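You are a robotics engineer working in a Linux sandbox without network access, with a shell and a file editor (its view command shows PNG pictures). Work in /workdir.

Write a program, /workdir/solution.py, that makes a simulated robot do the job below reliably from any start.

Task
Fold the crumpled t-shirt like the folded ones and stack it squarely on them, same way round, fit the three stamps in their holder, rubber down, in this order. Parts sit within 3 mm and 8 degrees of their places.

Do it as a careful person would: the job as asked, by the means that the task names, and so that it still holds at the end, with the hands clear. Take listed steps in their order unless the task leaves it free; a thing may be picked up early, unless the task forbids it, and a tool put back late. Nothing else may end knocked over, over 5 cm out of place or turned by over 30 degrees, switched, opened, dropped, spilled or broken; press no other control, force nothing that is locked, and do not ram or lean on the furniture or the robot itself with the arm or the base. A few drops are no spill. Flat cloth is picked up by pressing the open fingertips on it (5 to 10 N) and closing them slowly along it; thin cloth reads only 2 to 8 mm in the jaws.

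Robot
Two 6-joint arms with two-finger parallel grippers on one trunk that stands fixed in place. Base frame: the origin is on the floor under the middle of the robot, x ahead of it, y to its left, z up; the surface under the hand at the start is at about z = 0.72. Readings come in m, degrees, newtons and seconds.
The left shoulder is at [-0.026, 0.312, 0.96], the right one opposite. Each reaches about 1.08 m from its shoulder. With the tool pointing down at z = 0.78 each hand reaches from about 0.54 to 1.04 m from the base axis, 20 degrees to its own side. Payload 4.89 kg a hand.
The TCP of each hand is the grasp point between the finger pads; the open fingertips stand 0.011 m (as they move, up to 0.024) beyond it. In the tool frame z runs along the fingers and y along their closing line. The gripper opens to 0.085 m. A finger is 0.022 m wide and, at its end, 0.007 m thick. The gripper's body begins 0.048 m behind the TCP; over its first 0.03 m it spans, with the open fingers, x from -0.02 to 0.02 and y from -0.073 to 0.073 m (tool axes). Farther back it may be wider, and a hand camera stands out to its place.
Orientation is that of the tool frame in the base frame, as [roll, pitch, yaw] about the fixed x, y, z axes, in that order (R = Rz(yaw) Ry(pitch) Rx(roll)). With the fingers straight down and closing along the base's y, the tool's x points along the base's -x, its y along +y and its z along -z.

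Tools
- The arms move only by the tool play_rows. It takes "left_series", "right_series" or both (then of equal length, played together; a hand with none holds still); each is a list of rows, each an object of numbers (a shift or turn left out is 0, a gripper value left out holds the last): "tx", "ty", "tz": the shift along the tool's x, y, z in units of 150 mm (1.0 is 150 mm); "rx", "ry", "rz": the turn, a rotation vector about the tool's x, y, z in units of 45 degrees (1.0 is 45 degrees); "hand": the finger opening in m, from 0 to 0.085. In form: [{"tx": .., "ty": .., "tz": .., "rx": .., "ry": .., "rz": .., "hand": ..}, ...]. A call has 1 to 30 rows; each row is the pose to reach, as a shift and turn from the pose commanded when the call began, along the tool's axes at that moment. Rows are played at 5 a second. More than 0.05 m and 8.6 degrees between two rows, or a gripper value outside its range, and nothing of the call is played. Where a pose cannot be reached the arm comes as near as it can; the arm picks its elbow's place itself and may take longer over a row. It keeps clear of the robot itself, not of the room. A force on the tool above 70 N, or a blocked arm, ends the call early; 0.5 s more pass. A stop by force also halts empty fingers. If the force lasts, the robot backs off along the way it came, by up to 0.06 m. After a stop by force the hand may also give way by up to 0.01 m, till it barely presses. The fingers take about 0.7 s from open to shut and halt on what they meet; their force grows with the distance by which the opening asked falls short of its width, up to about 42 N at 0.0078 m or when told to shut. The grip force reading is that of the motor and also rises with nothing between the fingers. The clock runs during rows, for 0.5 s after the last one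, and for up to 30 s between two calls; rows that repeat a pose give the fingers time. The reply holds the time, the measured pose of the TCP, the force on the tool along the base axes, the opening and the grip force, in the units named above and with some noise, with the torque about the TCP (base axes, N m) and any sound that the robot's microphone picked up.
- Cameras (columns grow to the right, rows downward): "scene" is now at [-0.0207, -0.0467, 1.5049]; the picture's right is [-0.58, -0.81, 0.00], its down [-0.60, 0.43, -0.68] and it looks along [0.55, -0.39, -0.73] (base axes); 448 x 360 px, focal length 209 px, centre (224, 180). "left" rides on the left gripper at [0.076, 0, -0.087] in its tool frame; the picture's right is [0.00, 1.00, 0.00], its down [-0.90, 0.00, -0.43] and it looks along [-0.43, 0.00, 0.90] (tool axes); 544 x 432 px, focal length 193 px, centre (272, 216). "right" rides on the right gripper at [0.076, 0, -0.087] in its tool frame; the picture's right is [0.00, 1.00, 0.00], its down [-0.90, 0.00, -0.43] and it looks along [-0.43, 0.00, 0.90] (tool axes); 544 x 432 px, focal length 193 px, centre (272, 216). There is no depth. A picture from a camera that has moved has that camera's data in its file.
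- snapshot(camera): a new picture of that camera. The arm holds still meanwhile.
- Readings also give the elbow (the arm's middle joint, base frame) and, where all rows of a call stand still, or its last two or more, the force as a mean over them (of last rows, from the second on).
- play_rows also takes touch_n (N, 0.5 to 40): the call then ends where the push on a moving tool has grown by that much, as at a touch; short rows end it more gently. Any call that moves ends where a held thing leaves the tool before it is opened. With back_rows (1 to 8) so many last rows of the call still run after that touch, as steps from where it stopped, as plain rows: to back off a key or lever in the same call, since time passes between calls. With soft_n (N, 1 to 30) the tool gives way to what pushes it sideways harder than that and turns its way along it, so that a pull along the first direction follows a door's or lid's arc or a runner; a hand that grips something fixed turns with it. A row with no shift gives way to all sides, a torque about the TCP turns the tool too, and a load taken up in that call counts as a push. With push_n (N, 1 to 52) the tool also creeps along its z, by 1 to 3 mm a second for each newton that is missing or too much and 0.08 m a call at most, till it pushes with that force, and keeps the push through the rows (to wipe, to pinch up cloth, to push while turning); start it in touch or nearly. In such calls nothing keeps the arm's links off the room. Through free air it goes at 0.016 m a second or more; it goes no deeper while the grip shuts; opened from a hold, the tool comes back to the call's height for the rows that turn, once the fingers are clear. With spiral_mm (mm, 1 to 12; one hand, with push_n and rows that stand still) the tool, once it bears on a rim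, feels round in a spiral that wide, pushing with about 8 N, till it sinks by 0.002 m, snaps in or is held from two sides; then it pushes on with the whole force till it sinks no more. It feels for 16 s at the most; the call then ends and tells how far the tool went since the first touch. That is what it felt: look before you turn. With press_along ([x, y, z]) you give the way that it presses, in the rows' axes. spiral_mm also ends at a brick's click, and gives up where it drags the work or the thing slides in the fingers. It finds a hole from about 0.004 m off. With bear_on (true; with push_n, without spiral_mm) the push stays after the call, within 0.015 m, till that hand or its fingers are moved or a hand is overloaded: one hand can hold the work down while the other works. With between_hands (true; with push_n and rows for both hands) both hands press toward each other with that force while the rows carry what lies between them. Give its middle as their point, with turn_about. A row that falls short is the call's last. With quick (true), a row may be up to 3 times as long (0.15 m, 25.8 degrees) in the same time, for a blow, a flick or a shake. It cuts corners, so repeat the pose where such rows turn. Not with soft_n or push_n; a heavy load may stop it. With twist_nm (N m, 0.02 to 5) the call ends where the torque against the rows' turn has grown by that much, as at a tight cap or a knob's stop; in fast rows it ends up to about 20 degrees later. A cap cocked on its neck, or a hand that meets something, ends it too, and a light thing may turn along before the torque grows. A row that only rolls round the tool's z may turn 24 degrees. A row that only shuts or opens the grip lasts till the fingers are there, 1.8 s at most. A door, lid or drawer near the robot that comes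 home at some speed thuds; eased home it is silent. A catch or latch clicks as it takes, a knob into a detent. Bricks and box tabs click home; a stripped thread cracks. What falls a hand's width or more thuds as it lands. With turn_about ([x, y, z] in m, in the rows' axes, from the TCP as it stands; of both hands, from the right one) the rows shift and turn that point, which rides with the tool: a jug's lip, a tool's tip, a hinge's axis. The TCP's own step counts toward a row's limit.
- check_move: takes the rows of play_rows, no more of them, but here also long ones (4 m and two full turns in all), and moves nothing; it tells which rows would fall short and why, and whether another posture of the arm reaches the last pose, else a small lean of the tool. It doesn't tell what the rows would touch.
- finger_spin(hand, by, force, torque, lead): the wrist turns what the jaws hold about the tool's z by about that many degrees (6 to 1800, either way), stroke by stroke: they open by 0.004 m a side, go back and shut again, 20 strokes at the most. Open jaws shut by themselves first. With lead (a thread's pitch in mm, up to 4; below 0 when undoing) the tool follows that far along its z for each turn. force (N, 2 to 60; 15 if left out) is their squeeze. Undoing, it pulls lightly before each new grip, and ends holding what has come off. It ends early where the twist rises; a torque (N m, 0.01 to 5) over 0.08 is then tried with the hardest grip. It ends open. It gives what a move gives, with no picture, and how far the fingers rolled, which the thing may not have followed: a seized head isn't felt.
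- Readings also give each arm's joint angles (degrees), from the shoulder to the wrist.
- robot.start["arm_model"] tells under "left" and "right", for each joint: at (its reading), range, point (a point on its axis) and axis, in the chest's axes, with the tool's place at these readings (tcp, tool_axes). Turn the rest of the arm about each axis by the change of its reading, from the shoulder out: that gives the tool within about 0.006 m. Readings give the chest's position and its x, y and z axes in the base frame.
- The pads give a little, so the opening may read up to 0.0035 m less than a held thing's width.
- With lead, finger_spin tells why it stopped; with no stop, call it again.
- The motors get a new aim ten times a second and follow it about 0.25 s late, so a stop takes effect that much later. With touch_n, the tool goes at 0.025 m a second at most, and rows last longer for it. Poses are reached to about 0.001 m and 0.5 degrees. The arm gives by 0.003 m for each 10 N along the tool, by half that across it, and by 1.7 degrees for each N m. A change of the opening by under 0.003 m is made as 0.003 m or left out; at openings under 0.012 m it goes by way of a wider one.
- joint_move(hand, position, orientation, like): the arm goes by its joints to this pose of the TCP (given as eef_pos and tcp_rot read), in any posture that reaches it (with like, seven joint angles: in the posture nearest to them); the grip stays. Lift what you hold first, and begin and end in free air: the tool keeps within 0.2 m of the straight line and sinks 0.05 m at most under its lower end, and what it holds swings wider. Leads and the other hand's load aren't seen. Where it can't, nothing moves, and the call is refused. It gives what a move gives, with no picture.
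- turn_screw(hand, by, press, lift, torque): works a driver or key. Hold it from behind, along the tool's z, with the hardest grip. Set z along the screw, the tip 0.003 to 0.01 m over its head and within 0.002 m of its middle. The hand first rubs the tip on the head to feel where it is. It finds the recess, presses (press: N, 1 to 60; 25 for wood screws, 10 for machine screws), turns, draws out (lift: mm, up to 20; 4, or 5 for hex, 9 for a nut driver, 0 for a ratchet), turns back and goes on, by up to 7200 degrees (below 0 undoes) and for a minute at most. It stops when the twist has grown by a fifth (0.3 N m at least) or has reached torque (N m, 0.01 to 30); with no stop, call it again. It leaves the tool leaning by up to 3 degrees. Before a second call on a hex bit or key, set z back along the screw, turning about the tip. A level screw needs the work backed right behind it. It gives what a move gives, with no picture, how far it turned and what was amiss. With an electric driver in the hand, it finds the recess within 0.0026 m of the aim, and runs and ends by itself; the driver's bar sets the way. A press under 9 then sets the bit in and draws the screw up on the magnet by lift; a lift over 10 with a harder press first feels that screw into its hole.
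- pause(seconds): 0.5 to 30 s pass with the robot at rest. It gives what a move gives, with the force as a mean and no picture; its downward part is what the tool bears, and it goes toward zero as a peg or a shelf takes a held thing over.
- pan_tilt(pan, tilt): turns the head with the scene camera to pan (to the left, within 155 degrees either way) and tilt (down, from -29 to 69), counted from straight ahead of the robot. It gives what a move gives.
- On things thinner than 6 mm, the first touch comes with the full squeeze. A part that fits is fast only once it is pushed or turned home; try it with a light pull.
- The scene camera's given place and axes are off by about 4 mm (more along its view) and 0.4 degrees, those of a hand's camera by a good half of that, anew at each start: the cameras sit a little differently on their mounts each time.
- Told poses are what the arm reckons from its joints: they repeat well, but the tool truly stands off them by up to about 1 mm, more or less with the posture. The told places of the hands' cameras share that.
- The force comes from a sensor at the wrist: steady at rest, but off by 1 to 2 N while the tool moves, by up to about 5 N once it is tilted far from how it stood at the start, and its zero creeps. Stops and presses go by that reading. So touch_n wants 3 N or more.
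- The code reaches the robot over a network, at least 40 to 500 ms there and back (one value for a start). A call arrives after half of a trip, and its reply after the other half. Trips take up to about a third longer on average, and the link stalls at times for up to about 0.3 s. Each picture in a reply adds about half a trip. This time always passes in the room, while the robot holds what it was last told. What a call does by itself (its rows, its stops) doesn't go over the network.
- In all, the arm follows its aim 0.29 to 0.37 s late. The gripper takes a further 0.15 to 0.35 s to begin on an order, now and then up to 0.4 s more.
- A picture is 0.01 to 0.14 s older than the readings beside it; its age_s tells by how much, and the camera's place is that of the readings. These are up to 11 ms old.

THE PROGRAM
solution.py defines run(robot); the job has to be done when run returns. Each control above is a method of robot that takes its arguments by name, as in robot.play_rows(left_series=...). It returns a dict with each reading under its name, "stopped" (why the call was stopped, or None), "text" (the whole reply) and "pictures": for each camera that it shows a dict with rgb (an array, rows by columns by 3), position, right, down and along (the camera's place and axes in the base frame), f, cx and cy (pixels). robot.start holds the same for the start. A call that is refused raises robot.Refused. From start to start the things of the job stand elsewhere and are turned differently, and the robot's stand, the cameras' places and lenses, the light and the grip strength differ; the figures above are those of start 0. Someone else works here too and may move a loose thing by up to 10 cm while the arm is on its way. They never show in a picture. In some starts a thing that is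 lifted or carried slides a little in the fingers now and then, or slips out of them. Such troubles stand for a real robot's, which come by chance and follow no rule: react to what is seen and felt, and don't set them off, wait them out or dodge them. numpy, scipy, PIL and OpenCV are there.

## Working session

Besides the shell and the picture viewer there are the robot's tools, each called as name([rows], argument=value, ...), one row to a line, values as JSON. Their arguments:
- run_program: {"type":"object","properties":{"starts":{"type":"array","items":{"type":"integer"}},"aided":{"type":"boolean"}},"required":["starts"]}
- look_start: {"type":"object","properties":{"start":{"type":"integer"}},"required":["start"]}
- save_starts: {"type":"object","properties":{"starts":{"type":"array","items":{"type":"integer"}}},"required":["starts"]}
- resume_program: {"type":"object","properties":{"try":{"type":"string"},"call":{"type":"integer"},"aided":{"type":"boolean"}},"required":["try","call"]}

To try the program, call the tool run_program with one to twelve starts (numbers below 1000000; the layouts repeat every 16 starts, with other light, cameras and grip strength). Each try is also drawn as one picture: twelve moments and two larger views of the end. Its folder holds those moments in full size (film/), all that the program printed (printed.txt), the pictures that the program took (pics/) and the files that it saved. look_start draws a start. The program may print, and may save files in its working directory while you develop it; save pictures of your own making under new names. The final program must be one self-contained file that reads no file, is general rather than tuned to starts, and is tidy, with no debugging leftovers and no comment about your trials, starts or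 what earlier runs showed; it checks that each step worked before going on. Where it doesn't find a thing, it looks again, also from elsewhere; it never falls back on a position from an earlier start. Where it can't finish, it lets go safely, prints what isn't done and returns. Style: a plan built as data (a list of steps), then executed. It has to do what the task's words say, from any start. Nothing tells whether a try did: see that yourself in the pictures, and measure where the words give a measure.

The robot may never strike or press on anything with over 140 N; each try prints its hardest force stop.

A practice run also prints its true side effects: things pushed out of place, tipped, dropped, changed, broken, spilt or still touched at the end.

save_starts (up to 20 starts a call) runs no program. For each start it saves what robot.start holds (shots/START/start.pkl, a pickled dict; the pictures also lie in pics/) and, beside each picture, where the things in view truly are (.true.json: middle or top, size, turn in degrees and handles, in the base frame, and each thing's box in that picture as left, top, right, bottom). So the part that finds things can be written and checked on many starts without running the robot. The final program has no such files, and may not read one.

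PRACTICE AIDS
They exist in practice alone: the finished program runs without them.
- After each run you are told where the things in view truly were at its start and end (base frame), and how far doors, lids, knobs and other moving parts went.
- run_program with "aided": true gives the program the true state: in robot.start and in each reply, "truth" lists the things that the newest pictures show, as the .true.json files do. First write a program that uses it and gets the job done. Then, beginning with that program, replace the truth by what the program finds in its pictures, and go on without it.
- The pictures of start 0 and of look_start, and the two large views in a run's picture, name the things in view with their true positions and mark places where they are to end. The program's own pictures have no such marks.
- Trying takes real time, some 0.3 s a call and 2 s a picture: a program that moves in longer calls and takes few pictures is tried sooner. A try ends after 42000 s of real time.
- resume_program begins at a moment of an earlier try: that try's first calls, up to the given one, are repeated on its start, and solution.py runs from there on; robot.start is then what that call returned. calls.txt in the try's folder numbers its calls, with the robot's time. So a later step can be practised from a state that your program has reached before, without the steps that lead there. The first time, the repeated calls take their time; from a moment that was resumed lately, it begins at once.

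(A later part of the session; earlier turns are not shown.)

```bash
cd /workdir; cat src/f_worker.py; sed -n 150,320p src/a_base.py
```

```text
# ---------------------------------------------------------------- looking and handling

CAMERA_BACK = 0.076
FULL_GAP = 0.016
PINCH_PUSH = 6
VANTAGES = [(0.40, 0.80, 1.28), (0.62, 0.72, 1.22), (0.62, 0.25, 1.25), (0.42, 0.22, 1.28),
            (0.30, 0.90, 1.25), (0.50, 0.50, 1.32), (0.75, 0.45, 1.15)]


class Worker(Arms):
    """The two arms, and what is known of the room and the things in it."""

    def __init__(self, robot):
        super().__init__(robot)
        self.vantages, self.overviews = itertools.cycle(VANTAGES), {"left": [], "right": [], "scene": []}
        self.room = self.pile = self.holder = self.flat_places = None
        self.shirt_near = self.shirt_angle = self.heart_end = self.cloth = None
        self.stamps_near, self.combed, self.uses = {}, set(), Counter()
        self.way, self.leeway, self.setbacks = None, 0.015, 0

    def move(self, *legs):
        """Plays the legs; if they end early, the arms are given more room from then on."""
        reply = self.play(*legs)
        if cut_short(reply):
            self.leeway += 0.0 if "left the tool" in reply["text"] else 0.01
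            raise Setback(f"a move ended early ({reply['stopped'] or 'out of reach'})")

    def travel(self, goals, gaps={}):
        """Takes hands through free air to these poses; a hand that has none is parked."""
        poses = route(self.room, {hand: self.pose(hand) for hand in HANDS}, {**PARKED, **goals}, self.leeway)
        self.move(*legs_of(poses, BRISK, 0, 1), *legs_of(poses, FAST, 1, -2, gaps), *legs_of(poses, BRISK, -2, -1, gaps))

    def view(self, hand, middle, z, half, cell):
        return View(self.snapshot(hand), Grid(middle - half, middle + half, cell), z, self.gap(hand))

    def look(self, middle, height, z=TABLE_Z, half=0.42, cell=0.002, turn=0):
        """A view of the place from the hand that gets over it best."""
        choices = []
        for hand, lean in itertools.product(HANDS, range(0, 60, 5)):
            outwards = unit(middle - ARM_FOOT[hand])
            p = pose(middle, z, bearing(outwards) / 2 + turn, outwards * lean)
            p[:3] -= height * pointing(p)
            choices.append((min(both_margin(self.room, {hand: p}), 0.03) - 0.0003 * lean, hand, p))
        _, hand, p = max(choices, key=lambda choice: choice[0])
        self.travel({hand: p}, {hand: OPEN})
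        return self.view(hand, middle, z, half, cell)

    def look_closely(self, middle, z, half, cell, yaw=90.0):
        """Two views from straight above and from opposite sides, so that the camera's errors cancel."""
        choices = []
        for hand, turn in itertools.product(HANDS, range(-75, 91, 15)):
            yaws = yaw + turn + vec(0, 180)
            poses = pose(middle + CAMERA_BACK * heading(yaws), z + 0.115, yaws)
            poses[:, 3] -= 360 * np.round(roll(hand, poses) / 360)
            choices.append((min(both_margin(self.room, {hand: poses}).min(), 0.03) - 0.0003 * abs(turn), hand, poses))
        _, hand, poses = max(choices, key=lambda choice: choice[0])
        for p in sorted(poses, key=lambda p: abs(p[3] - self.pose(hand)[3])):
            self.travel({hand: p}, {hand: OPEN})
            yield self.view(hand, middle, z, half, cell)

    def pinch(self, way, span=0.04):
        """Presses the open fingertips on the cloth's edge and closes them along it, the inner one resting."""
        todo = {hand: poses[0] for hand, poses in way.poses.items()}
        inwards = {hand: pose(closing_way(p), 0) for hand, p in todo.items()}
        for attempt in range(3):
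            down = {hand: raised(p, 0.003 + fingertip(span) - fingertip(0)) + inwards[hand] * (0.008 * attempt - span / 2)
                    for hand, p in todo.items()}
            if attempt == 0:
                over = [{hand: within_reach(hand, raised(p, by)) for hand, p in down.items()} for by in (0.05, 0.035, 0.02)]
                self.travel(max(over, key=lambda poses: min(both_margin(self.room, poses), 0)), dict.fromkeys(todo, span))
                self.move(Leg(down, 0.1))
                self.check_cloth_unmoved(next(iter(todo)))
                self.way, self.cloth, self.heart_end = way, None, None
            else:
                self.move(grip_leg(todo, span), Leg({hand: raised(p, 0.02) for hand, p in down.items()}, GENTLE),
                          Leg(down, 0.1))
            rest = {hand: self.aim(hand) for hand in todo}
            closing = [Leg({hand: p + inwards[hand] * span / 2 * share for hand, p in rest.items()}, span / 1.1,
                           dict.fromkeys(todo, span * (1 - share))) for share in (1 / 3, 2 / 3, 1)]
            self.play(*[grip_leg(todo, span)] * 3, *closing, grip_leg(todo, 0.0), push_n=PINCH_PUSH)
            if max(map(self.gap, todo)) > FULL_GAP:
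                self.move(grip_leg(todo, 0.0))
            if max(map(self.gap, todo)) > FULL_GAP:
                raise Setback("the fingers met something hard")
            todo = {hand: p for hand, p in todo.items() if self.gap(hand) < EMPTY_GAP}
            if not todo:
                return
        raise Setback("the fingers caught no cloth")

    def check_cloth_unmoved(self, hand):
        cloth, view = self.cloth, self.view(hand, self.pose(hand)[:2], self.cloth.view.z, 0.09, 0.003)
        depth, unprinted = (cloth.grid.read(cloth.grid.depth(mask), view.grid.points)
                            for mask in (cloth.mask, ~cloth.mask | cloth.view.blue()))
        gone = view.seen & (depth > 0.012) & (unprinted > 0.045) & (view.red_blue > -0.1)
        come = view.blue() & (depth < -0.03) & (from_pile(self, view.grid.points) > 0.04)
        if view.grid.area(gone | come) > 0.001 * (1 + 2 * self.setbacks):
            raise Setback("the shirt no longer lies as it was seen")

    def carry(self, *legs):
        """Moves what the hands hold, and makes sure that they still do."""
        self.move(*legs)
        if not all(map(self.holds, self.way.poses)):
            raise Setback("it slipped out of the fingers")

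    def release(self, by=0.026, sweep=0.0):
        """Opens the fingers, sweeps on to comb down what they held, and draws them back along themselves."""
        poses, self.way = self.way.poses, None
        for length in np.linspace(sweep, 0, 4):
            swept = {hand: self.aim(hand) + pose(length * unit(p[-1, :2] - p[-2, :2]), 0) for hand, p in poses.items()}
            if both_margin(self.room, swept) > ENOUGH:
                break
        back = {hand: p - np.append(0.04 * pointing(p), np.zeros(3)) for hand, p in swept.items()}
        exits, _ = eased(self.room, {hand: np.array([swept[hand], p, raised(p, 0.05)]) for hand, p in back.items()}, 12)
        back, up = ({hand: p[k] for hand, p in exits.items()} for k in (1, 2))
        self.move(Leg({}, gaps={hand: min(self.gap(hand) + by, OPEN) for hand in poses}), Leg(swept, 0.08),
                  Leg(back, 0.12), Leg(up if both_margin(self.room, up) > ENOUGH else back, BRISK))

    def let_go(self):
        """Sets down whatever is still held: at the end of its way if that is near, else back where it lay."""
        self.cloth = None
        if not self.way:
            return
        poses = self.way.poses
        off = sum(norm(p[:, :3] - self.pose(hand)[:3]) for hand, p in poses.items()) / len(poses)
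        if off[-1] > 0.04 and any(map(self.holds, poses)):
            self.shirt_near = np.mean([p[0, :2] for p in poses.values()], 0)
            with contextlib.suppress(Setback):
                self.play(*[Leg({hand: raised(p[i], 0.006) for hand, p in poses.items()}, GENTLE)
                            for i in range(off.argmin(), -1, -1)])
        with contextlib.suppress(Setback):
            self.release(0.02)
    outwards, most = unit(p[..., :2] - ARM_FOOT[hand]), np.interp(p[..., 2], (0.77, 0.8, 1.05), (35, 55, 80))
    for _ in range(24):
        stretch, lean = posture(hand, p).stretch, np.sum(p[..., 4:] * outwards, -1)
        far, near = (stretch > STRETCH_LIMIT - 0.01) & (lean < most), (stretch < STRETCH_LEAST + 0.015) & (lean > -25)
        if not np.any(far | near):
            break
        p[..., 4:] += outwards * (5.0 * far - 5.0 * near)[..., None]
    return p


def reach_to(points):
    """The distance of points from the foot of the nearer arm."""
    return np.min([norm(points - foot) for foot in ARM_FOOT.values()], 0)


def roll(hand, p):
    """The last joint's turn from the middle of its range."""
    return p[..., 3] - posture(hand, p).swing


def arm_links(hand, p):
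    """The ends of capsules that cover the arm, from the jaws and the camera to the shoulder."""
    _, swing, joints = posture(hand, p)
    tcp, wrist, knuckle, forearm_end, elbow = np.moveaxis(joints, -2, 0)
    along, aside, back = pointing(p), level(swing - 90 * SIDE[hand]), level(p[..., 3] + 180)
    back = unit(back - along * dot(back, along))
    jaws, lens, across = tcp - 0.03 * along, tcp - 0.1 * along, 0.05 * np.cross(along, back)
    shoulder = np.broadcast_to(np.append(ARM_FOOT[hand], SHOULDER_Z), tcp.shape)
    ends = [(jaws - across, jaws + across), (lens, lens + 0.075 * back), (tcp - 0.09 * along, wrist - 0.04 * along),
            (wrist, knuckle), (knuckle, forearm_end), (forearm_end, elbow), (elbow, elbow + 0.16 * aside),
            (elbow + 0.144 * aside, shoulder + 0.144 * aside), (shoulder + 0.135 * aside, shoulder)]
    return np.stack([np.stack(pair, -2) for pair in ends], -3)


def capsules_apart(first, first_radii, second, second_radii):
    """The least gap between two sets of capsules."""
    (a, a_end), (b, b_end) = np.moveaxis(first[..., None, :, :], -2, 0), np.moveaxis(second[..., None, :, :, :], -2, 0)
    u, v, w = a_end - a, b_end - b, a - b
    uu, vv, uv, uw, vw = dot(u, u), dot(v, v), dot(u, v), dot(u, w), dot(v, w)
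    s = np.clip((uv * vw - vv * uw) / (uu * vv - uv ** 2 + 1e-12), 0, 1)
    t = np.clip((uv * s + vw) / vv, 0, 1)
    s = np.clip((uv * t - uw) / uu, 0, 1)
    return (norm(w + s * u - t * v) - first_radii[:, None] - second_radii).min((-1, -2))


def arms_apart(left, right):
    return capsules_apart(arm_links("left", left), LINK_RADII, arm_links("right", right), LINK_RADII) - 0.021


def clear_of_itself(links):
    """The gap of an arm to the trunk, and of its hand to its own upper arm."""
    trunk = capsules_apart(links[..., :7, :, :], LINK_RADII[:7], TRUNK, TRUNK_RADII)
    own = capsules_apart(links[..., :3, :, :], LINK_RADII[:3], links[..., 7:, :, :], LINK_RADII[7:])
    return np.minimum(trunk, own) - 0.008


# ---------------------------------------------------------------- moving

ROW_TIME = 0.2
FAST, BRISK, GENTLE = 0.55, 0.35, 0.2

Leg = namedtuple("Leg", "poses speed gaps", defaults=(FAST, {}))


def grip_leg(hands, gap):
    return Leg({}, gaps={hand: gap for hand in hands})


class Arms:
    """Plays legs of motion, given as poses in the base frame, and keeps the newest readings."""

    def __init__(self, robot):
        self.robot = robot
        self.readings = robot.start
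        self.balances = {}

    def call(self, control, **arguments):
        try:
            reply = getattr(self.robot, control)(**arguments)
        except self.robot.Refused as refusal:
            raise Setback(f"{control} was refused: {refusal}") from refusal
        if "left_eef_pos" in reply:
            self.readings = reply
        return reply

    def snapshot(self, camera):
        return {**self.call("snapshot", camera=camera)["pictures"][camera], "balance": self.balances.get(camera, 0)}

    def gap(self, hand):
        return self.readings[hand + "_finger_gap"]

    def holds(self, hand):
        return self.gap(hand) > EMPTY_GAP and self.readings[hand + "_grasp_force"] > 1.5

    def force(self, hand):
        return vec(*self.readings[hand + "_contact_force"])

    def pose(self, hand):
        position = self.readings[hand + "_eef_pos"]
        axes = Rotation.from_euler("xyz", self.readings[hand + "_tcp_rot"], degrees=True).as_matrix()
        lean = unit(axes[:2, 2]) * np.degrees(np.arctan2(norm(axes[:2, 2]), -axes[2, 2]))
        upright = Rotation.from_rotvec([-lean[1], lean[0], 0], degrees=True).as_matrix() @ axes
        p = pose(position[:2], position[2], bearing(-upright[:2, 0]), lean)
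        p[3] += wrap(roll(hand, p)) - roll(hand, p)
        return p

    def aim(self, hand):
        """The pose that the hand is told to hold: where it is, plus what the arm gives under a push."""
        push = self.force(hand)[2]
        return raised(self.pose(hand), -0.0003 * push if push > 3 else 0.0)

    def rows(self, legs, quick):
        """The legs as rows for each hand; motion eases in and out wherever the hands rest."""
        hands = [hand for hand in HANDS if any(hand in leg.poses or hand in leg.gaps for leg in legs)]
        first = np.array([self.aim(hand) for hand in hands])
        here, stations = first, []
        for moving, group in itertools.groupby(legs, lambda leg: bool(leg.poses)):
            group = list(group)
            if not moving:
                stations += [(here, leg.gaps) for leg in group]
                continue
            knots, times = [here], [0.0]
            for leg in group:
                here = np.array([leg.poses.get(hand, p) for hand, p in zip(hands, here)])
                change = here - knots[-1]
                turn = (abs(change[:, 3]) + norm(change[:, 4:])).max() / (110.0 if quick else 40.0)
                times.append(times[-1] + max(norm(change[:, :3]).max() / leg.speed, turn, 1e-3))
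                knots.append(here)
            paces = np.ones(int(np.ceil(times[-1] / ROW_TIME + 1.1)))
            paces[0], paces[-1] = 0.55, 0.35
            for time in np.cumsum(paces) / paces.sum() * times[-1]:
                i = min(np.searchsorted(times, time), len(group)) - 1
                share = (time - times[i]) / (times[i + 1] - times[i])
                gaps = {hand: gap for leg in group[:i + 1] for hand, gap in leg.gaps.items()}
                stations.append((knots[i] + share * (knots[i + 1] - knots[i]), gaps))
        series = {}
        for k, hand in enumerate(hands):
            axes = tool_axes(first[k])
            series[hand + "_series"] = []
            for poses, gaps in stations:
                shift = axes.T @ (poses[k, :3] - first[k, :3]) / 0.15
                turn = Rotation.from_matrix(axes.T @ tool_axes(poses[k])).as_rotvec(degrees=True) / 45
                row = dict(zip(("tx", "ty", "tz", "rx", "ry", "rz"), np.round([*shift, *turn], 6).tolist()))
                if hand in gaps:
                    row["hand"] = float(gaps[hand])
                series[hand + "_series"].append(row)
        return series

    def play(self, *legs, **options):
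        """Plays the legs in one call where they fit into one, and returns the last reply."""
        series = self.rows(legs, quick=not options)
        count = len(next(iter(series.values())))
        if count > 30:
            if len(legs) == 1:
                halfway = {hand: (self.pose(hand) + p) / 2 for hand, p in legs[0].poses.items()}
                legs = (legs[0]._replace(poses=halfway), legs[0])
            reply = self.play(*legs[:len(legs) // 2], **options)
            return reply if cut_short(reply) else self.play(*legs[len(legs) // 2:], **options)
        if not options and any(long_rows(rows) for rows in series.values()):
            options = {"quick": True}
        return self.call("play_rows", **series, **options)


def long_rows(rows):
    steps = np.diff([[0.0] * 6] + [list(row.values())[:6] for row in rows], axis=0)
    return norm(steps[:, :3]).max() * 0.15 > 0.049 or norm(steps[:, 3:]).max() * 45 > 8.4


def cut_short(reply):
    return bool(reply["stopped"]) or "out of reach" in reply["text"]
```

```bash
cd /workdir; for s in 147 148; do echo == $s; grep -n -B16 -A12 "caught no cloth" runs/031_start$s/log.txt | cut -c1-230 | head -50; done
```

```text
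== 147
205-129 fold_over left=5 right=5 real 69 t 434.1  l [0.6689, 0.3194, 0.758] F[-1.0, 0.3, 0.6] g0.0023/43.6 r [0.4188, 0.2841, 0.7579] F[-0.9, 1.4, 0.5] g0.0031/44.5
206-130 release left=5 right=5 real 64 t 437.0  l [0.6722, 0.3005, 0.8427] F[-0.9, 0.7, 0.6] g0.0283/0.1 r [0.4228, 0.2642, 0.8424] F[-1.3, 0.5, -1.0] g0.0291/0.1
207-131 look left=17 right=17 real 17 t 441.6  l [0.4932, 0.2816, 1.2588] F[0.6, -0.4, -0.3] g0.0853/0.0 r [0.0235, -0.7711, 1.2005] F[-0.4, -0.1, -0.1] g0.0291/0.1
208-132 snap left find_shirt-look 0.54 0.759
209-  # shirt_as find ['HALF_OPEN'] 0.91 [   0.274    0.224 -177.923] area 0.58 print False cpu 0.2
210-  # shirt_as find [] 0.99 [   0.276    0.223 -173.639] area 0.58 print False cpu 0.3
211-  # shirt_as find ['STRIP'] 1.00 [   0.278    0.223 -169.652] area 0.58 print False cpu 0.3
212-  # first_with_room best_way 0.043 rself@0.0:48,apart@0.0:56 {'left': ([0.66, 0.37, 0.75, 10.78], [0.67, 0.33, 0.76, 10.78, -5.61, 29.47]), 'right': ([0.4, 0.33, 0.75, 10.78], [0.41, 0.29, 0.76, 10.78, -5.61, 29.47])} cpu 0.1
213-133 pinch left=19 right=19 real 21 t 448.2  l [0.6547, 0.3935, 0.7972] F[0.7, -0.3, 0.5] g0.0403/0.1 r [0.3959, 0.3523, 0.7938] F[-0.9, -0.5, 0.6] g0.04/0.1
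214-134 pinch left=4 right=4 real 22 t 450.1  l [0.655, 0.3929, 0.7471] F[0.6, -0.1, 0.6] g0.0403/0.1 r [0.3965, 0.3542, 0.7483] F[-0.9, -0.6, 1.8] g0.04/0.3
215-135 snap left pinch-check_cloth_unmoved 0.55 0.759
216-136 pinch left=8 right=8 push_=6 real 77 t 453.4  l [0.6595, 0.3738, 0.7456] F[0.0, 1.9, 5.3] g0.0/33.0 r [0.4, 0.3347, 0.7482] F[-1.4, 1.2, 6.6] g0.0021/44.3
217-137 pinch left=4 real 72 t 456.7  l [0.6566, 0.3837, 0.7467] F[0.4, -0.3, 0.0] g0.04/0.0
218-138 pinch left=8 push_=6 real 58 t 459.4  l [0.6606, 0.3644, 0.7458] F[0.0, 1.4, 5.1] g0.0/34.9
219-139 pinch left=4 real 56 t 462.3  l [0.6578, 0.3775, 0.7468] F[0.4, -0.4, 0.6] g0.04/0.1
220-140 pinch left=8 push_=6 real 50 t 465.0  l [0.6617, 0.3579, 0.7453] F[0.3, 1.5, 6.5] g0.0/34.7
221:PRINT fold in the other side: the fingers caught no cloth
222-141 release left=5 right=5 real 61 t 468.8  l [0.6607, 0.3592, 0.8323] F[0.1, 0.3, -0.3] g0.02/0.1 r [0.3996, 0.336, 0.8351] F[-0.8, 0.1, 0.0] g0.0221/0.1
223-142 look left=19 right=19 real 12 t 473.8  l [0.4886, 0.2635, 1.2582] F[0.1, 0.1, -0.3] g0.0848/0.1 r [0.0179, -0.7679, 1.2019] F[-0.7, -0.3, 0.4] g0.0221/0.0
224-143 snap left find_shirt-look 0.52 0.764
225-  # shirt_as find ['HALF_OPEN'] 0.82 [  0.272   0.229 177.506] area 0.56 print False cpu 0.3
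226-  # shirt_as find [] 0.89 [  0.275   0.234 179.7  ] area 0.56 print False cpu 0.4
227-  # shirt_as find ['STRIP'] 0.98 [   0.28     0.234 -172.701] area 0.56 print False cpu 0.4
228-  # first_with_room best_way 0.053 lnear@0.0:58,lself@0.0:133 {'left': ([0.4, 0.33, 0.75, 10.22], [0.41, 0.29, 0.76, 10.22, -5.32, 29.52])} cpu 0.1
229-144 pinch left=7 right=7 real 8 t 478.3  l [0.3961, 0.3508, 0.7981] F[0.4, -0.2, 0.2] g0.0403/0.1 r [0.0197, -0.7714, 1.1998] F[-0.9, 0.3, 0.5] g0.0221/0.2
230-145 pinch left=4 real 17 t 480.2  l [0.3985, 0.3501, 0.7469] F[0.3, -0.2, 0.8] g0.0403/0.0
231-146 snap left pinch-check_cloth_unmoved 0.52 0.76
232-147 pinch left=8 push_=6 real 63 t 483.6  l [0.4018, 0.3306, 0.7473] F[1.1, 2.2, 6.5] g0.0016/43.7
233-148 fold_over left=3 real 44 t 485.3  l [0.409, 0.288, 0.759] F[-1.0, 1.0, 0.5] g0.0016/43.7
== 148
128-81 fold_over left=4 real 61 t 251.9  l [0.779, 0.2797, 0.7584] F[0.7, -0.5, -0.5] g0.0026/42.6
129-82 release left=5 real 104 t 254.6  l [0.7736, 0.2601, 0.8418] F[0.9, -0.5, -0.2] g0.0285/0.0
130-83 look left=6 right=6 real 8 t 256.9  l [0.604, 0.2931, 1.2581] F[0.3, -0.7, 0.0] g0.0851/0.2 r [0.02, -0.7706, 1.1999] F[-0.1, -0.3, -0.2] g0.0285/0.1
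131-84 snap left find_shirt-look 0.52 0.754
132-  # shirt_as find ['HALF_OPEN'] 0.88 [  0.384   0.354 155.485] area 0.56 print False cpu 0.4
133-  # shirt_as find [] 0.99 [  0.384   0.349 160.449] area 0.56 print False cpu 0.5
134-  # shirt_as find ['STRIP'] 1.00 [  0.385   0.345 166.126] area 0.56 print False cpu 0.4
135-  # first_with_room best_way 0.079 ltall@0.0:84,lfar@0.0:178 {'left': ([0.79, 0.32, 0.75, -15.26], [0.78, 0.28, 0.76, -15.26, 7.89, 28.94])} cpu 0.1
136-85 pinch left=7 right=7 real 15 t 261.6  l [0.7969, 0.3407, 0.7966] F[0.0, -0.3, 0.7] g0.04/0.0 r [0.0204, -0.7697, 1.2007] F[0.0, -0.2, -0.1] g0.0285/0.3
137-86 pinch left=4 real 23 t 263.5  l [0.8005, 0.3397, 0.7466] F[0.2, -0.9, 0.7] g0.04/0.1
138-87 snap left pinch-check_cloth_unmoved 0.52 0.754
139-88 pinch left=8 push_=6 real 78 t 266.8  l [0.7956, 0.32, 0.7466] F[1.3, -0.6, 6.8] g0.0/33.7
140-89 pinch left=4 real 73 t 269.7  l [0.7975, 0.3314, 0.7458] F[-0.7, -0.7, 0.7] g0.04/0.0
141-90 pinch left=8 push_=6 real 50 t 272.5  l [0.7922, 0.3125, 0.7458] F[0.4, 1.2, 5.7] g0.0/34.2
142-91 pinch left=4 real 58 t 275.6  l [0.7955, 0.3237, 0.7468] F[-0.2, -0.7, 0.5] g0.04/0.1
143-92 pinch left=8 push_=6 real 115 t 278.3  l [0.7915, 0.3045, 0.7454] F[-0.1, 1.5, 6.6] g0.0/34.8
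144:PRINT fold in the other side: the fingers caught no cloth
145-93 release left=5 real 156 t 281.5  l [0.7912, 0.3057, 0.8328] F[-0.3, -0.7, -0.6] g0.0198/0.1
146-94 look left=6 right=6 real 10 t 284.8  l [0.5984, 0.292, 1.258] F[0.2, -1.0, -0.5] g0.0851/0.2 r [0.02, -0.7705, 1.2] F[0.0, -0.7, -0.2] g0.0285/0.1
147-95 snap left find_shirt-look 0.5 0.754
148-  # shirt_as find ['HALF_OPEN'] 0.76 [  0.383   0.351 152.672] area 0.54 print False cpu 0.2
149-  # shirt_as find [] 0.92 [  0.385   0.357 155.297] area 0.54 print False cpu 0.3
150-  # shirt_as find ['STRIP'] 1.00 [  0.385   0.348 164.193] area 0.54 print False cpu 0.2
151-  # packet_on_table find ['DOUBLED'] 0.75 [  0.608   0.293 157.699] area 0.54 print False cpu 0.1
152-  # shirt_as find ['STRIP'] 1.00 [  0.383   0.344 165.874] area 0.54 print False cpu 0.3
153-  # first_with_room best_way 0.042 lnear@4.0:48,rfar@0.0:54 {'right': ([0.74, 0.17, 0.75, 73.84], [0.4, 0.25, 0.76, 76.11, 16.16, 33.88]), 'left': ([0.77, 0.31, 0.75, -106.16], [0.45, 0.4, 0.76, -105.7, 12.75, -9.88])} cpu 0.1
154-96 pinch left=20 right=20 real 29 t 292.8  l [0.7953, 0.3001, 0.7955] F[0.1, -1.0, 0.4] g0.0506/0.0 r [0.7615, 0.1658, 0.7979] F[-0.3, -1.0, -0.2] g0.0506/0.1
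155-97 pinch left=4 right=4 real 40 t 294.7  l [0.7967, 0.3002, 0.7462] F[0.0, -0.9, 0.7] g0.0506/0.0 r [0.7648, 0.1615, 0.7451] F[-0.1, -1.5, -0.2] g0.0506/0.1
156-98 snap right pinch-check_cloth_unmoved 0.5 0.754
```

```bash
cd /workdir; cat src/i_fold.py src/k_plan.py
```

```text
# ---------------------------------------------------------------- steps: folding and stacking

FOLDING_ROOM = mirrored([(0.015, 0.07), (-0.1, 0.22), (-0.19, 0.195), (-0.2, 0.155), (-0.435, 0.15), (-0.45, 0.08)])
SleeveHold = namedtuple("SleeveHold", "down depth worth")
SLEEVE_HOLDS = (SleeveHold(0.0, PINCH_DEPTH, 0.03), SleeveHold(0.04, PINCH_DEPTH, 0.018), SleeveHold(0.015, 0.065, 0.015))
CROSS_FOLD_X = -0.216
CrossHold = namedtuple("CrossHold", "offsets lean worth")
CROSS_HOLDS = (CrossHold((0.068, -0.068), 0, AMPLE), CrossHold((0.076, -0.076), 0, 0.02),
               CrossHold((0.068, -0.068), 15, 0.015), CrossHold((0.068, -0.068), -15, 0.015))
ONE_HANDED = CrossHold((0,), 0, HARDLY)
CROSS_DEPTH, CROSS_SPAN, CROSS_ARC = 0.04, 0.05, 0.35
CARRY_Y, HANGING_LENGTH, LAY_X, TWIST_LEVER = 0.078, 0.187, -0.192, 0.018
LAY_CHOICES = ((0.02, 0), (0.02, 0.006), (0.02, 0.012), (0.01, 0.012), (0, 0.012), (0, 0.018), (-0.02, 0.018))
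OVERHANG = 0.013
PAT_SPOTS = np.array([(-0.18, 0), (-0.125, 0), (-0.07, 0)])


def fold_track(start, end, rest, lean=30, arc=0.4):
    """From a pinch in an arc over to the end, the fingers leaning back onto the fold."""
    over, t = end - start[:2], np.linspace(0.25, 1, 4)
    turn = 2 * wrap(bearing(over) - bearing(start[4:]))
    heights = 0.004 + (rest - 0.004) * t + arc * norm(over) * np.sin(np.pi * t)
    return np.vstack([start, pose(start[:2] + np.outer(1 - np.cos(np.pi * t), over / 2), TABLE_Z + heights,
                                  start[3] + turn * t, np.outer(-lean * t, unit(over)))])


def side_tracks(outline, side, hold=SLEEVE_HOLDS[0]):
    """Tracks that fold in the sleeve and the hem's corner where these stand out on this side, the longer first."""
    x, y = outline[:, 0], side * outline[:, 1]
    line = np.interp(x, *np.transpose(FOLDED_SIDE[:-3:-1]))
    tracks = []
    for beyond in sorted((np.where(zone, y - line, -1) for zone in (x > -0.25, x < -0.34)), key=np.max, reverse=True):
        if beyond.max() > 0.019:
            edge_x, (down, depth, _) = x[beyond > beyond.max() - 0.02].mean(), hold
            if edge_x < -0.25:
                edge_x, (down, depth, _) = max(x[np.argmax(beyond - 0.3 * x)], -0.403), SLEEVE_HOLDS[0]
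            i = np.argmax(beyond - 10 * abs(x - edge_x + down) - (beyond < beyond.max() - 0.035))
            start = pinch_pose(outline[i], vec(0, -side), min(depth, 0.005 + beyond[i] / 2))
            end_y = min(2 * line[i] - side * start[1] + 0.004, side * start[1] - 0.03)
            tracks.append(fold_track(start, vec(min(x[i], -0.1), side * end_y), 0.018))
    return tracks


def end_edge(outline, y, end):
    """The point of an outline's collar end (1) or hem end (-1) that lies so far from its middle line."""
    return outline[np.argmin(abs(outline[:, 1] - y) + (end * outline[:, 0] < (end * outline[:, 0]).max() - 0.06))]


def cross_tracks(outline, hold):
    """Tracks that fold the hem end over the collar end."""
    tracks = []
    for y in hold.offsets:
        start = pinch_pose(end_edge(outline, y, -1), vec(1, 0), CROSS_DEPTH)
        end = vec(2 * CROSS_FOLD_X - start[0] - 0.004, 1.04 * start[1] + 0.004)
        tracks.append(fold_track(start, end, 0.021, 15, CROSS_ARC))
        tracks[-1][1:, 5] += hold.lean * vec(0.5, 1, 1, 1) - 6 * np.sign(y)
    return tracks


def lifting_tracks(outline):
    """Tracks that lift the folded shirt by the two corners of its fold."""
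    starts = [pinch_pose(end_edge(outline, y, -1), vec(1, 0)) for y in (CARRY_Y, -CARRY_Y)]
    return [[start, pose(start[:2] + (0.1, 0), PILE_Z + HANGING_LENGTH + 0.04, start[3])] for start in starts]


def stacking_tracks(drag, aside):
    """Tracks, in the pile's frame, that lay the hanging shirt down from the collar to the fold, the other side up."""
    return [lay_track(vec(LAY_X, y + aside), 90, vec(-1, 0), HANGING_LENGTH, 20, 0.022, drag, PILE_Z)
            for y in (-CARRY_Y, CARRY_Y)]


def folding_margins(room, places, outline):
    """The margins for all folds at each place; one hand will do for the sides, but two are better."""
    def margins(*tracks, most=AMPLE):
        return np.minimum(margins_of(room, tracks_at(tracks, places)), most)

    found = [np.max([margins(*cross_tracks(STRIP[0], hold), most=hold.worth) for hold in CROSS_HOLDS], 0)]
    for side in (1, -1):
        if tracks := side_tracks(outline, side):
            first = np.max([margins(side_tracks(outline, side, hold)[0], most=hold.worth) for hold in SLEEVE_HOLDS], 0)
            found.append(np.maximum(margins(*tracks), np.min([first, *map(margins, tracks[1:])], 0)))
    return np.min(found, 0)


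def places_to_fold(room, pile):
    """The best places for the flat shirt, and their margins; the best of a first choice are tried a little displaced."""
    def laying(places):
        turning = 0.001 * (100 - abs(wrap(places[:, 2] + 180 - pile[2])))
        arms = margins_of(room, tracks_at(flat_tracks(HEM_HOLD, True), places))
        return soft_least(room.margins(FOLDING_ROOM, places) + 0.012, turning, arms)

    def all_steps(places):
        lifting = margins_of(room, tracks_at(lifting_tracks(DOUBLED[0]), places))
        return soft_least(laying(places), folding_margins(room, places, FLAT[0]) - 0.005, lifting)

    places, _ = room.places(FOLDING_ROOM, 2000, pile[2] + np.arange(80, 281, 10))
    places = places[varied(places, laying(places), 330)]
    fitness = all_steps(places)
    for _ in range(2):
        near = places[varied(places, fitness, 12)].repeat(8, 0) + room.chance.normal(0, (0.012, 0.016, 3), (96, 3))
        places, fitness = np.vstack([places, near]), np.append(fitness, all_steps(near))
    good = fitting(fitness + 0.005)
    good = good[varied(places[good], fitness[good], 100)]
    return places[good], fitness[good]


def shirt_as(work, shapes, anchor):
    """The shirt's place by the anchor, and its outline in its own frame; it has to have one of these shapes."""
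    cloth = find_shirt(work)
    fits = [cloth.find(shape, work.shirt_angle + np.arange(-20, 21, 5)) for shape in shapes] if cloth else []
    fit = max(fits, key=lambda fit: fit.share, default=None)
    if not fit or fit.share < 0.6:
        raise Spoilt("the shirt has lost its shape")
    place = Fit(cloth, anchor, fit.place).place
    work.shirt_angle = place[2]
    return place, unplaced(cloth.outline, place)


def first_with_room(work, place, choices):
    """The way along the first of these sets of tracks for which the arms have room, or else the roomiest."""
    ways, worths = [], []
    for tracks in choices:
        way = best_way(work.room, tracks_at(tracks, place))
        outer_fingers = [p[0, :2] - 0.045 * closing_way(p[0]) for p in way.poses.values()]
        crowding = max(0, 0.008 - work.room.from_things(outer_fingers).min())
        if way.margin > ENOUGH + 0.007 * work.setbacks and not crowding:
            return way
        ways.append(way)
        worths.append(min(way.margin, 0) + (0.006 * len(way.poses) - min(crowding, 0.012)) * (way.margin > BARELY))
    return ways[np.argmax(worths)]


def fold_over(work, way, span=0.04, sweep=0.0):
    if way.margin < HARDLY:
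        raise Spoilt("the shirt lies out of reach")
    work.pinch(way, span)
    work.move(*legs_of(way.poses, GENTLE))
    work.release(sweep=sweep)


def fold_side(work, side):
    """Folds one side in, and again whatever of it still stands out."""
    for folds_left in range(4, -1, -1):
        place, outline = shirt_as(work, STAGES[side], FAR_SIDE[side])
        choices = [side_tracks(outline, side, hold) for hold in SLEEVE_HOLDS]
        if not choices[0]:
            return
        if folds_left:
            fold_over(work, first_with_room(work, place, (tracks[:count] for count in (2, 1) for tracks in choices)))
    raise Spoilt("a side of the shirt still stands out")


def fold_across(work):
    """Folds the hem end over the collar end; the print stays underneath."""
    if packet_on_table(work):
        return
    place, outline = shirt_as(work, [STRIP], STRIP)
    way = first_with_room(work, place, (cross_tracks(outline, hold) for hold in CROSS_HOLDS))
    if way.margin < HARDLY + 0.008 * work.setbacks:
        way = first_with_room(work, place, [cross_tracks(outline, ONE_HANDED)])
    fold_over(work, way, CROSS_SPAN, 0.05)
    work.shirt_near = placed(PACKET_MIDDLE, place)
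    if not packet_on_table(work):
        raise Spoilt("the folded shirt is not neat")


def neat(cloth, fit):
    return fit if fit and fit.share > 0.8 and 0.03 < cloth.area < 0.047 else None


def packet_on_table(work):
    """The fit of the shirt if it lies neatly folded on the table with its print down, else None."""
    cloth = find_shirt(work)
    return cloth and not cloth.print and neat(cloth, cloth.find(DOUBLED, work.shirt_angle + np.arange(-20, 21, 5)))


def with_twist_allowed_for(poses, pile):
    """A hand that leans sideways wrings its corner shorter; it is held lower, and stops sooner, by as much."""
    stations, sideways = np.arange(len(poses)) / BETWEEN, dot(poses[:, 4:], heading(poses[:, 3]))
    shorter = TWIST_LEVER * abs(np.sin(np.radians(sideways[2 * BETWEEN:].mean() - sideways[0, 0])))
    lower, sooner = np.interp(stations, (1, 2, 3, 5), (0, 1, 1, 0)), np.interp(stations, (3, 5), (0, 1))
    return poses + shorter * pose(np.outer(sooner, heading(pile[2])), -lower)


def stacking_way(work, lift):
    """The way onto the pile; where room is tight, it keeps nearer to the robot's middle and is a little shorter."""
    ways, inwards = [], np.sign(unplaced(vec(0.5, 0), work.pile)[1])
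    for drag, aside in LAY_CHOICES:
        poses = leaning_poses(work.room, chained(lift, tracks_at(stacking_tracks(drag, aside * inwards), work.pile)))
        poses, _ = eased(work.room, {hand: with_twist_allowed_for(p, work.pile) for hand, p in poses.items()}, 5)
        ways.append(Way(poses, margin_along(work.room, poses)))
        if ways[-1].margin > 0.005 * work.setbacks:
            break
    return max(ways, key=lambda way: way.margin)


def stack_shirt(work):
    """Lifts the folded shirt with both hands and lays it on the pile, print up."""
    cloth = find_shirt(work)
    if not cloth:
        return
    packet = packet_on_table(work)
    if not packet:
        raise Spoilt("the shirt has come unfolded")
    work.pile = find_pile(work, placed(PACKET_MIDDLE, work.pile))
    place = Fit(cloth, FOLD_END, packet.place).place
    way = stacking_way(work, tracks_at(lifting_tracks(unplaced(cloth.outline, place)), place))
    if way.margin < HARDLY:
        raise Spoilt("the folded shirt lies out of reach")
    work.pinch(way, CROSS_SPAN)
    work.carry(*legs_of(way.poses, GENTLE, 0, 1), *legs_of(way.poses, 0.3, 1, 2))
    work.carry(*legs_of(way.poses, 0.15, 2))
    work.release(sweep=0.04)
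    work.move(*legs_of({hand: p[4 * BETWEEN + 1::-1] for hand, p in way.poses.items()}, BRISK, 0, 3))


def stack_seen(work):
    return Cloth(work.look(placed(PACKET_MIDDLE, work.pile), 0.33, PILE_Z + 0.02, 0.3, 0.0015))


def stacked(work):
    """The shirt on the pile, and its place; it has to lie there folded, print up."""
    cloth = stack_seen(work)
    fit = neat(cloth, cloth.packet())
    if not fit or abs(wrap(fit.place[2] - work.pile[2])) > 20:
        raise Spoilt("the shirt has come unfolded on the pile")
    return cloth, fit.place


def square_up(work):
    """Where the collar lies off the pile's middle, draws a shoulder outwards; the cloth springs back a little."""
    for allowed in (0.016, 0.021):
        cloth, _ = stacked(work)
        aside = cloth.collar_aside(work.pile)
        outwards, outline = vec(0, -np.sign(aside)), unplaced(cloth.outline, work.pile)
        overhang = (outline[abs(outline[:, 0] + 0.06) < 0.02] @ outwards).max() - PACKET_WIDTH / 2
        if abs(aside) < allowed or overhang > 0.008:
            return
        start = pinch_pose(vec(-0.065, aside) + 0.088 * outwards, -outwards, z=PILE_Z + 0.004)
        track = [start, raised(start, 0.014), start + pose((0.7 * abs(aside) + 0.007) * outwards, 0.016)]
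        way = best_way(work.room, tracks_at([track], work.pile))
        if way.margin > BARELY:
            work.cloth = cloth
            work.pinch(way, CROSS_SPAN)
            work.move(*legs_of(way.poses, 0.06))
            work.release(sweep=0.035)


def pat_down(work):
    """Pats the shirt on the pile flat, first along its middle and then to both sides of it."""
    pats = list(itertools.product((0.03, 0.08), PAT_SPOTS))
    track = [pose(spot, PILE_Z + height + fingertip(gap) - fingertip(0))
             for gap, spot in pats for height in (0.072, 0.032, 0.012, 0.072)]
    way = best_way(work.room, tracks_at([track[-1], *track], work.pile))
    work.travel({hand: poses[0] for hand, poses in way.poses.items()})
    for i, (gap, _) in enumerate(pats):
        work.move(*(leg for k, speed in enumerate((GENTLE, 0.12, 0.05, GENTLE), 4 * i)
                    for leg in legs_of(way.poses, speed, k, k + 1, dict.fromkeys(way.poses, gap))))


def tuck_in(work):
    """Nudges in what hangs over the pile's sides, with the sides of the fingers."""
    x, y = unplaced(stacked(work)[0].outline, work.pile).T
    for side in (1, -1):
        overhang = side * y - PACKET_WIDTH / 2
        if overhang.max() > OVERHANG:
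            spots = [(x[overhang > overhang.max() - 0.004].mean(), side * (PACKET_WIDTH / 2 + out))
                     for out in (overhang.max() + 0.027, 0.015)]
            track = pose(np.array(spots)[[0, 0, 1, 0, 0]], PILE_Z + vec(0.06, -0.01, -0.01, -0.01, 0.06), 90)
            way = best_way(work.room, tracks_at([track], work.pile), may_lean=False)
            if way.margin > ENOUGH:
                work.travel({hand: poses[0] for hand, poses in way.poses.items()}, dict.fromkeys(way.poses, 0.02))
                work.move(*legs_of(way.poses, 0.12, 0, 1), *legs_of(way.poses, 0.04, 1, 3), *legs_of(way.poses, GENTLE, 3))


def check_stack(work):
    cloth, place = stacked(work)
    if from_pile(work, cloth.outline).max() > 0.025 or abs(wrap(place[2] - work.pile[2])) > 8:
        raise Spoilt("the shirt does not lie squarely on the pile")
    if from_packet(place, cloth.outline).max() > 0.018:
        raise Spoilt("a part of the shirt sticks out")


# ---------------------------------------------------------------- the plan

Step = namedtuple("Step", "name action arguments needs attempts", defaults=((), None, 4))

PLAN = [
    Step("survey the tables", survey, attempts=3),
    Step("make room to fold", make_room, needs="survey the tables", attempts=2),
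    Step("spread the shirt out on its face", spread_shirt, needs="survey the tables", attempts=8),
    Step("fold in one side", fold_side, (1,), "spread the shirt out on its face"),
    Step("fold in the other side", fold_side, (-1,), "fold in one side"),
    Step("fold the hem end over", fold_across, needs="fold in the other side"),
    Step("stack the shirt on the pile", stack_shirt, needs="fold the hem end over"),
    Step("square it up", square_up, needs="stack the shirt on the pile", attempts=2),
    Step("pat it smooth", pat_down, needs="stack the shirt on the pile", attempts=2),
    Step("tuck in its sides", tuck_in, needs="stack the shirt on the pile", attempts=2),
    Step("check the stack", check_stack, needs="stack the shirt on the pile"),
    Step("measure the holder", find_holder, needs="survey the tables", attempts=3),
    *(Step(f"fit the {stamp.name} stamp", fit_stamp, (stamp,), "measure the holder", 10) for stamp in STAMPS),
    Step("take the hands clear", Worker.travel, ({},), attempts=2),
]
REDO_FROM, REDOS = 2, 3


def run(robot):
    """Works through the plan; a step that fails is tried again, and a spoilt shirt is folded anew."""
    work, done, failures, redos, index = Worker(robot), {None}, Counter(), 0, 0
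    while index < len(PLAN):
        step = PLAN[index]
        if step.needs not in done or failures[step.name] >= step.attempts:
            index += 1
            continue
        try:
            work.setbacks = failures[step.name]
            step.action(work, *step.arguments)
            done.add(step.name)
            index += 1
        except Setback as setback:
            print(f"{step.name}: {setback}")
            failures[step.name] += 1
            work.let_go()
            if isinstance(setback, Spoilt) and redos < REDOS:
                done -= {later.name for later in PLAN[REDO_FROM:]}
                failures, redos, index = Counter(), redos + 1, REDO_FROM
    missing = [step.name for step in PLAN if step.name not in done]
    print("Not done: " + "; ".join(missing) if missing else "All steps are done.")
```

```bash
cd /workdir; for d in runs/028_* runs/030_* runs/031_*; do f=$d/log.txt; [ -f $f ] || continue; echo $d $(grep -E "^[0-9]+ .* real " $f | awk '{for(i=1;i<=NF;i++){if($i=="real")r+=$(i+1); if($i=="t")t=$(i+1)}; if($2=="pat_down"){p=t;pr=r}} END{print "pat_t",p,"pat_real_min",int(pr/60),"end_t",t,"real_min",int(r/60)}') $(grep -c PRINT $f); done; ls -la --time-style=full-iso runs/031_start14*/printed.txt runs/031_start150/printed.txt | cut -c25-; grep -h PRINT runs/028_*/log.txt runs/030_*/log.txt runs/031_*/log.txt | sort | uniq -c | sort -rn
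```

```text
runs/028_start107 pat_t 289.3 pat_real_min 54 end_t 439.6 real_min 60 1
runs/028_start109 pat_t 415.6 pat_real_min 55 end_t 525.0 real_min 59 1
runs/028_start110 pat_t 393.5 pat_real_min 56 end_t 516.0 real_min 61 1
runs/028_start121 pat_t 400.0 pat_real_min 56 end_t 520.7 real_min 60 1
runs/028_start97 pat_t 273.3 pat_real_min 55 end_t 491.3 real_min 63 8
runs/028_start99 pat_t 329.7 pat_real_min 59 end_t 485.4 real_min 65 1
runs/030_start112 pat_t 339.8 pat_real_min 58 end_t 509.7 real_min 73 2
runs/030_start117 pat_t 352.7 pat_real_min 58 end_t 722.9 real_min 127 1
runs/030_start129 pat_t 251.0 pat_real_min 46 end_t 399.1 real_min 58 1
runs/030_start131 pat_t 322.2 pat_real_min 58 end_t 681.7 real_min 128 1
runs/030_start138 pat_t 449.9 pat_real_min 63 end_t 596.3 real_min 78 1
runs/030_start139 pat_t 268.9 pat_real_min 51 end_t 431.1 real_min 64 1
runs/031_start140 pat_t pat_real_min 0 end_t 642.0 real_min 104 0
runs/031_start146 pat_t 587.6 pat_real_min 96 end_t 726.4 real_min 102 2
runs/031_start147 pat_t pat_real_min 0 end_t 532.4 real_min 105 1
runs/031_start148 pat_t 371.3 pat_real_min 80 end_t 525.3 real_min 89 2
runs/031_start149 pat_t 328.2 pat_real_min 70 end_t 460.4 real_min 75 1
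runs/031_start150 pat_t 395.4 pat_real_min 59 end_t 520.7 real_min 67 1
  6 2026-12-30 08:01:30.532286146 +0000 runs/031_start140/printed.txt
 84 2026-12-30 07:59:41.760291031 +0000 runs/031_start146/printed.txt
 58 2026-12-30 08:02:16.404284086 +0000 runs/031_start147/printed.txt
 72 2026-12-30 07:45:10.536330156 +0000 runs/031_start148/printed.txt
 20 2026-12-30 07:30:11.188370545 +0000 runs/031_start149/printed.txt
 20 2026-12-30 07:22:35.160413890 +0000 runs/031_start150/printed.txt
     13 PRINT All steps are done.
      5 PRINT fit the oblong stamp: the oblong stamp is not where it was seen
      3 PRINT fit the square stamp: the square stamp is not where it was seen
      2 PRINT fold in the other side: the fingers caught no cloth
      1 PRINT fit the oblong stamp: the oblong stamp does not sit in its pocket
      1 PRINT check the stack: the shirt has come unfolded on the pile
      1 PRINT check the stack: a part of the shirt sticks out
      1 PRINT Not done: fit the oblong stamp
```

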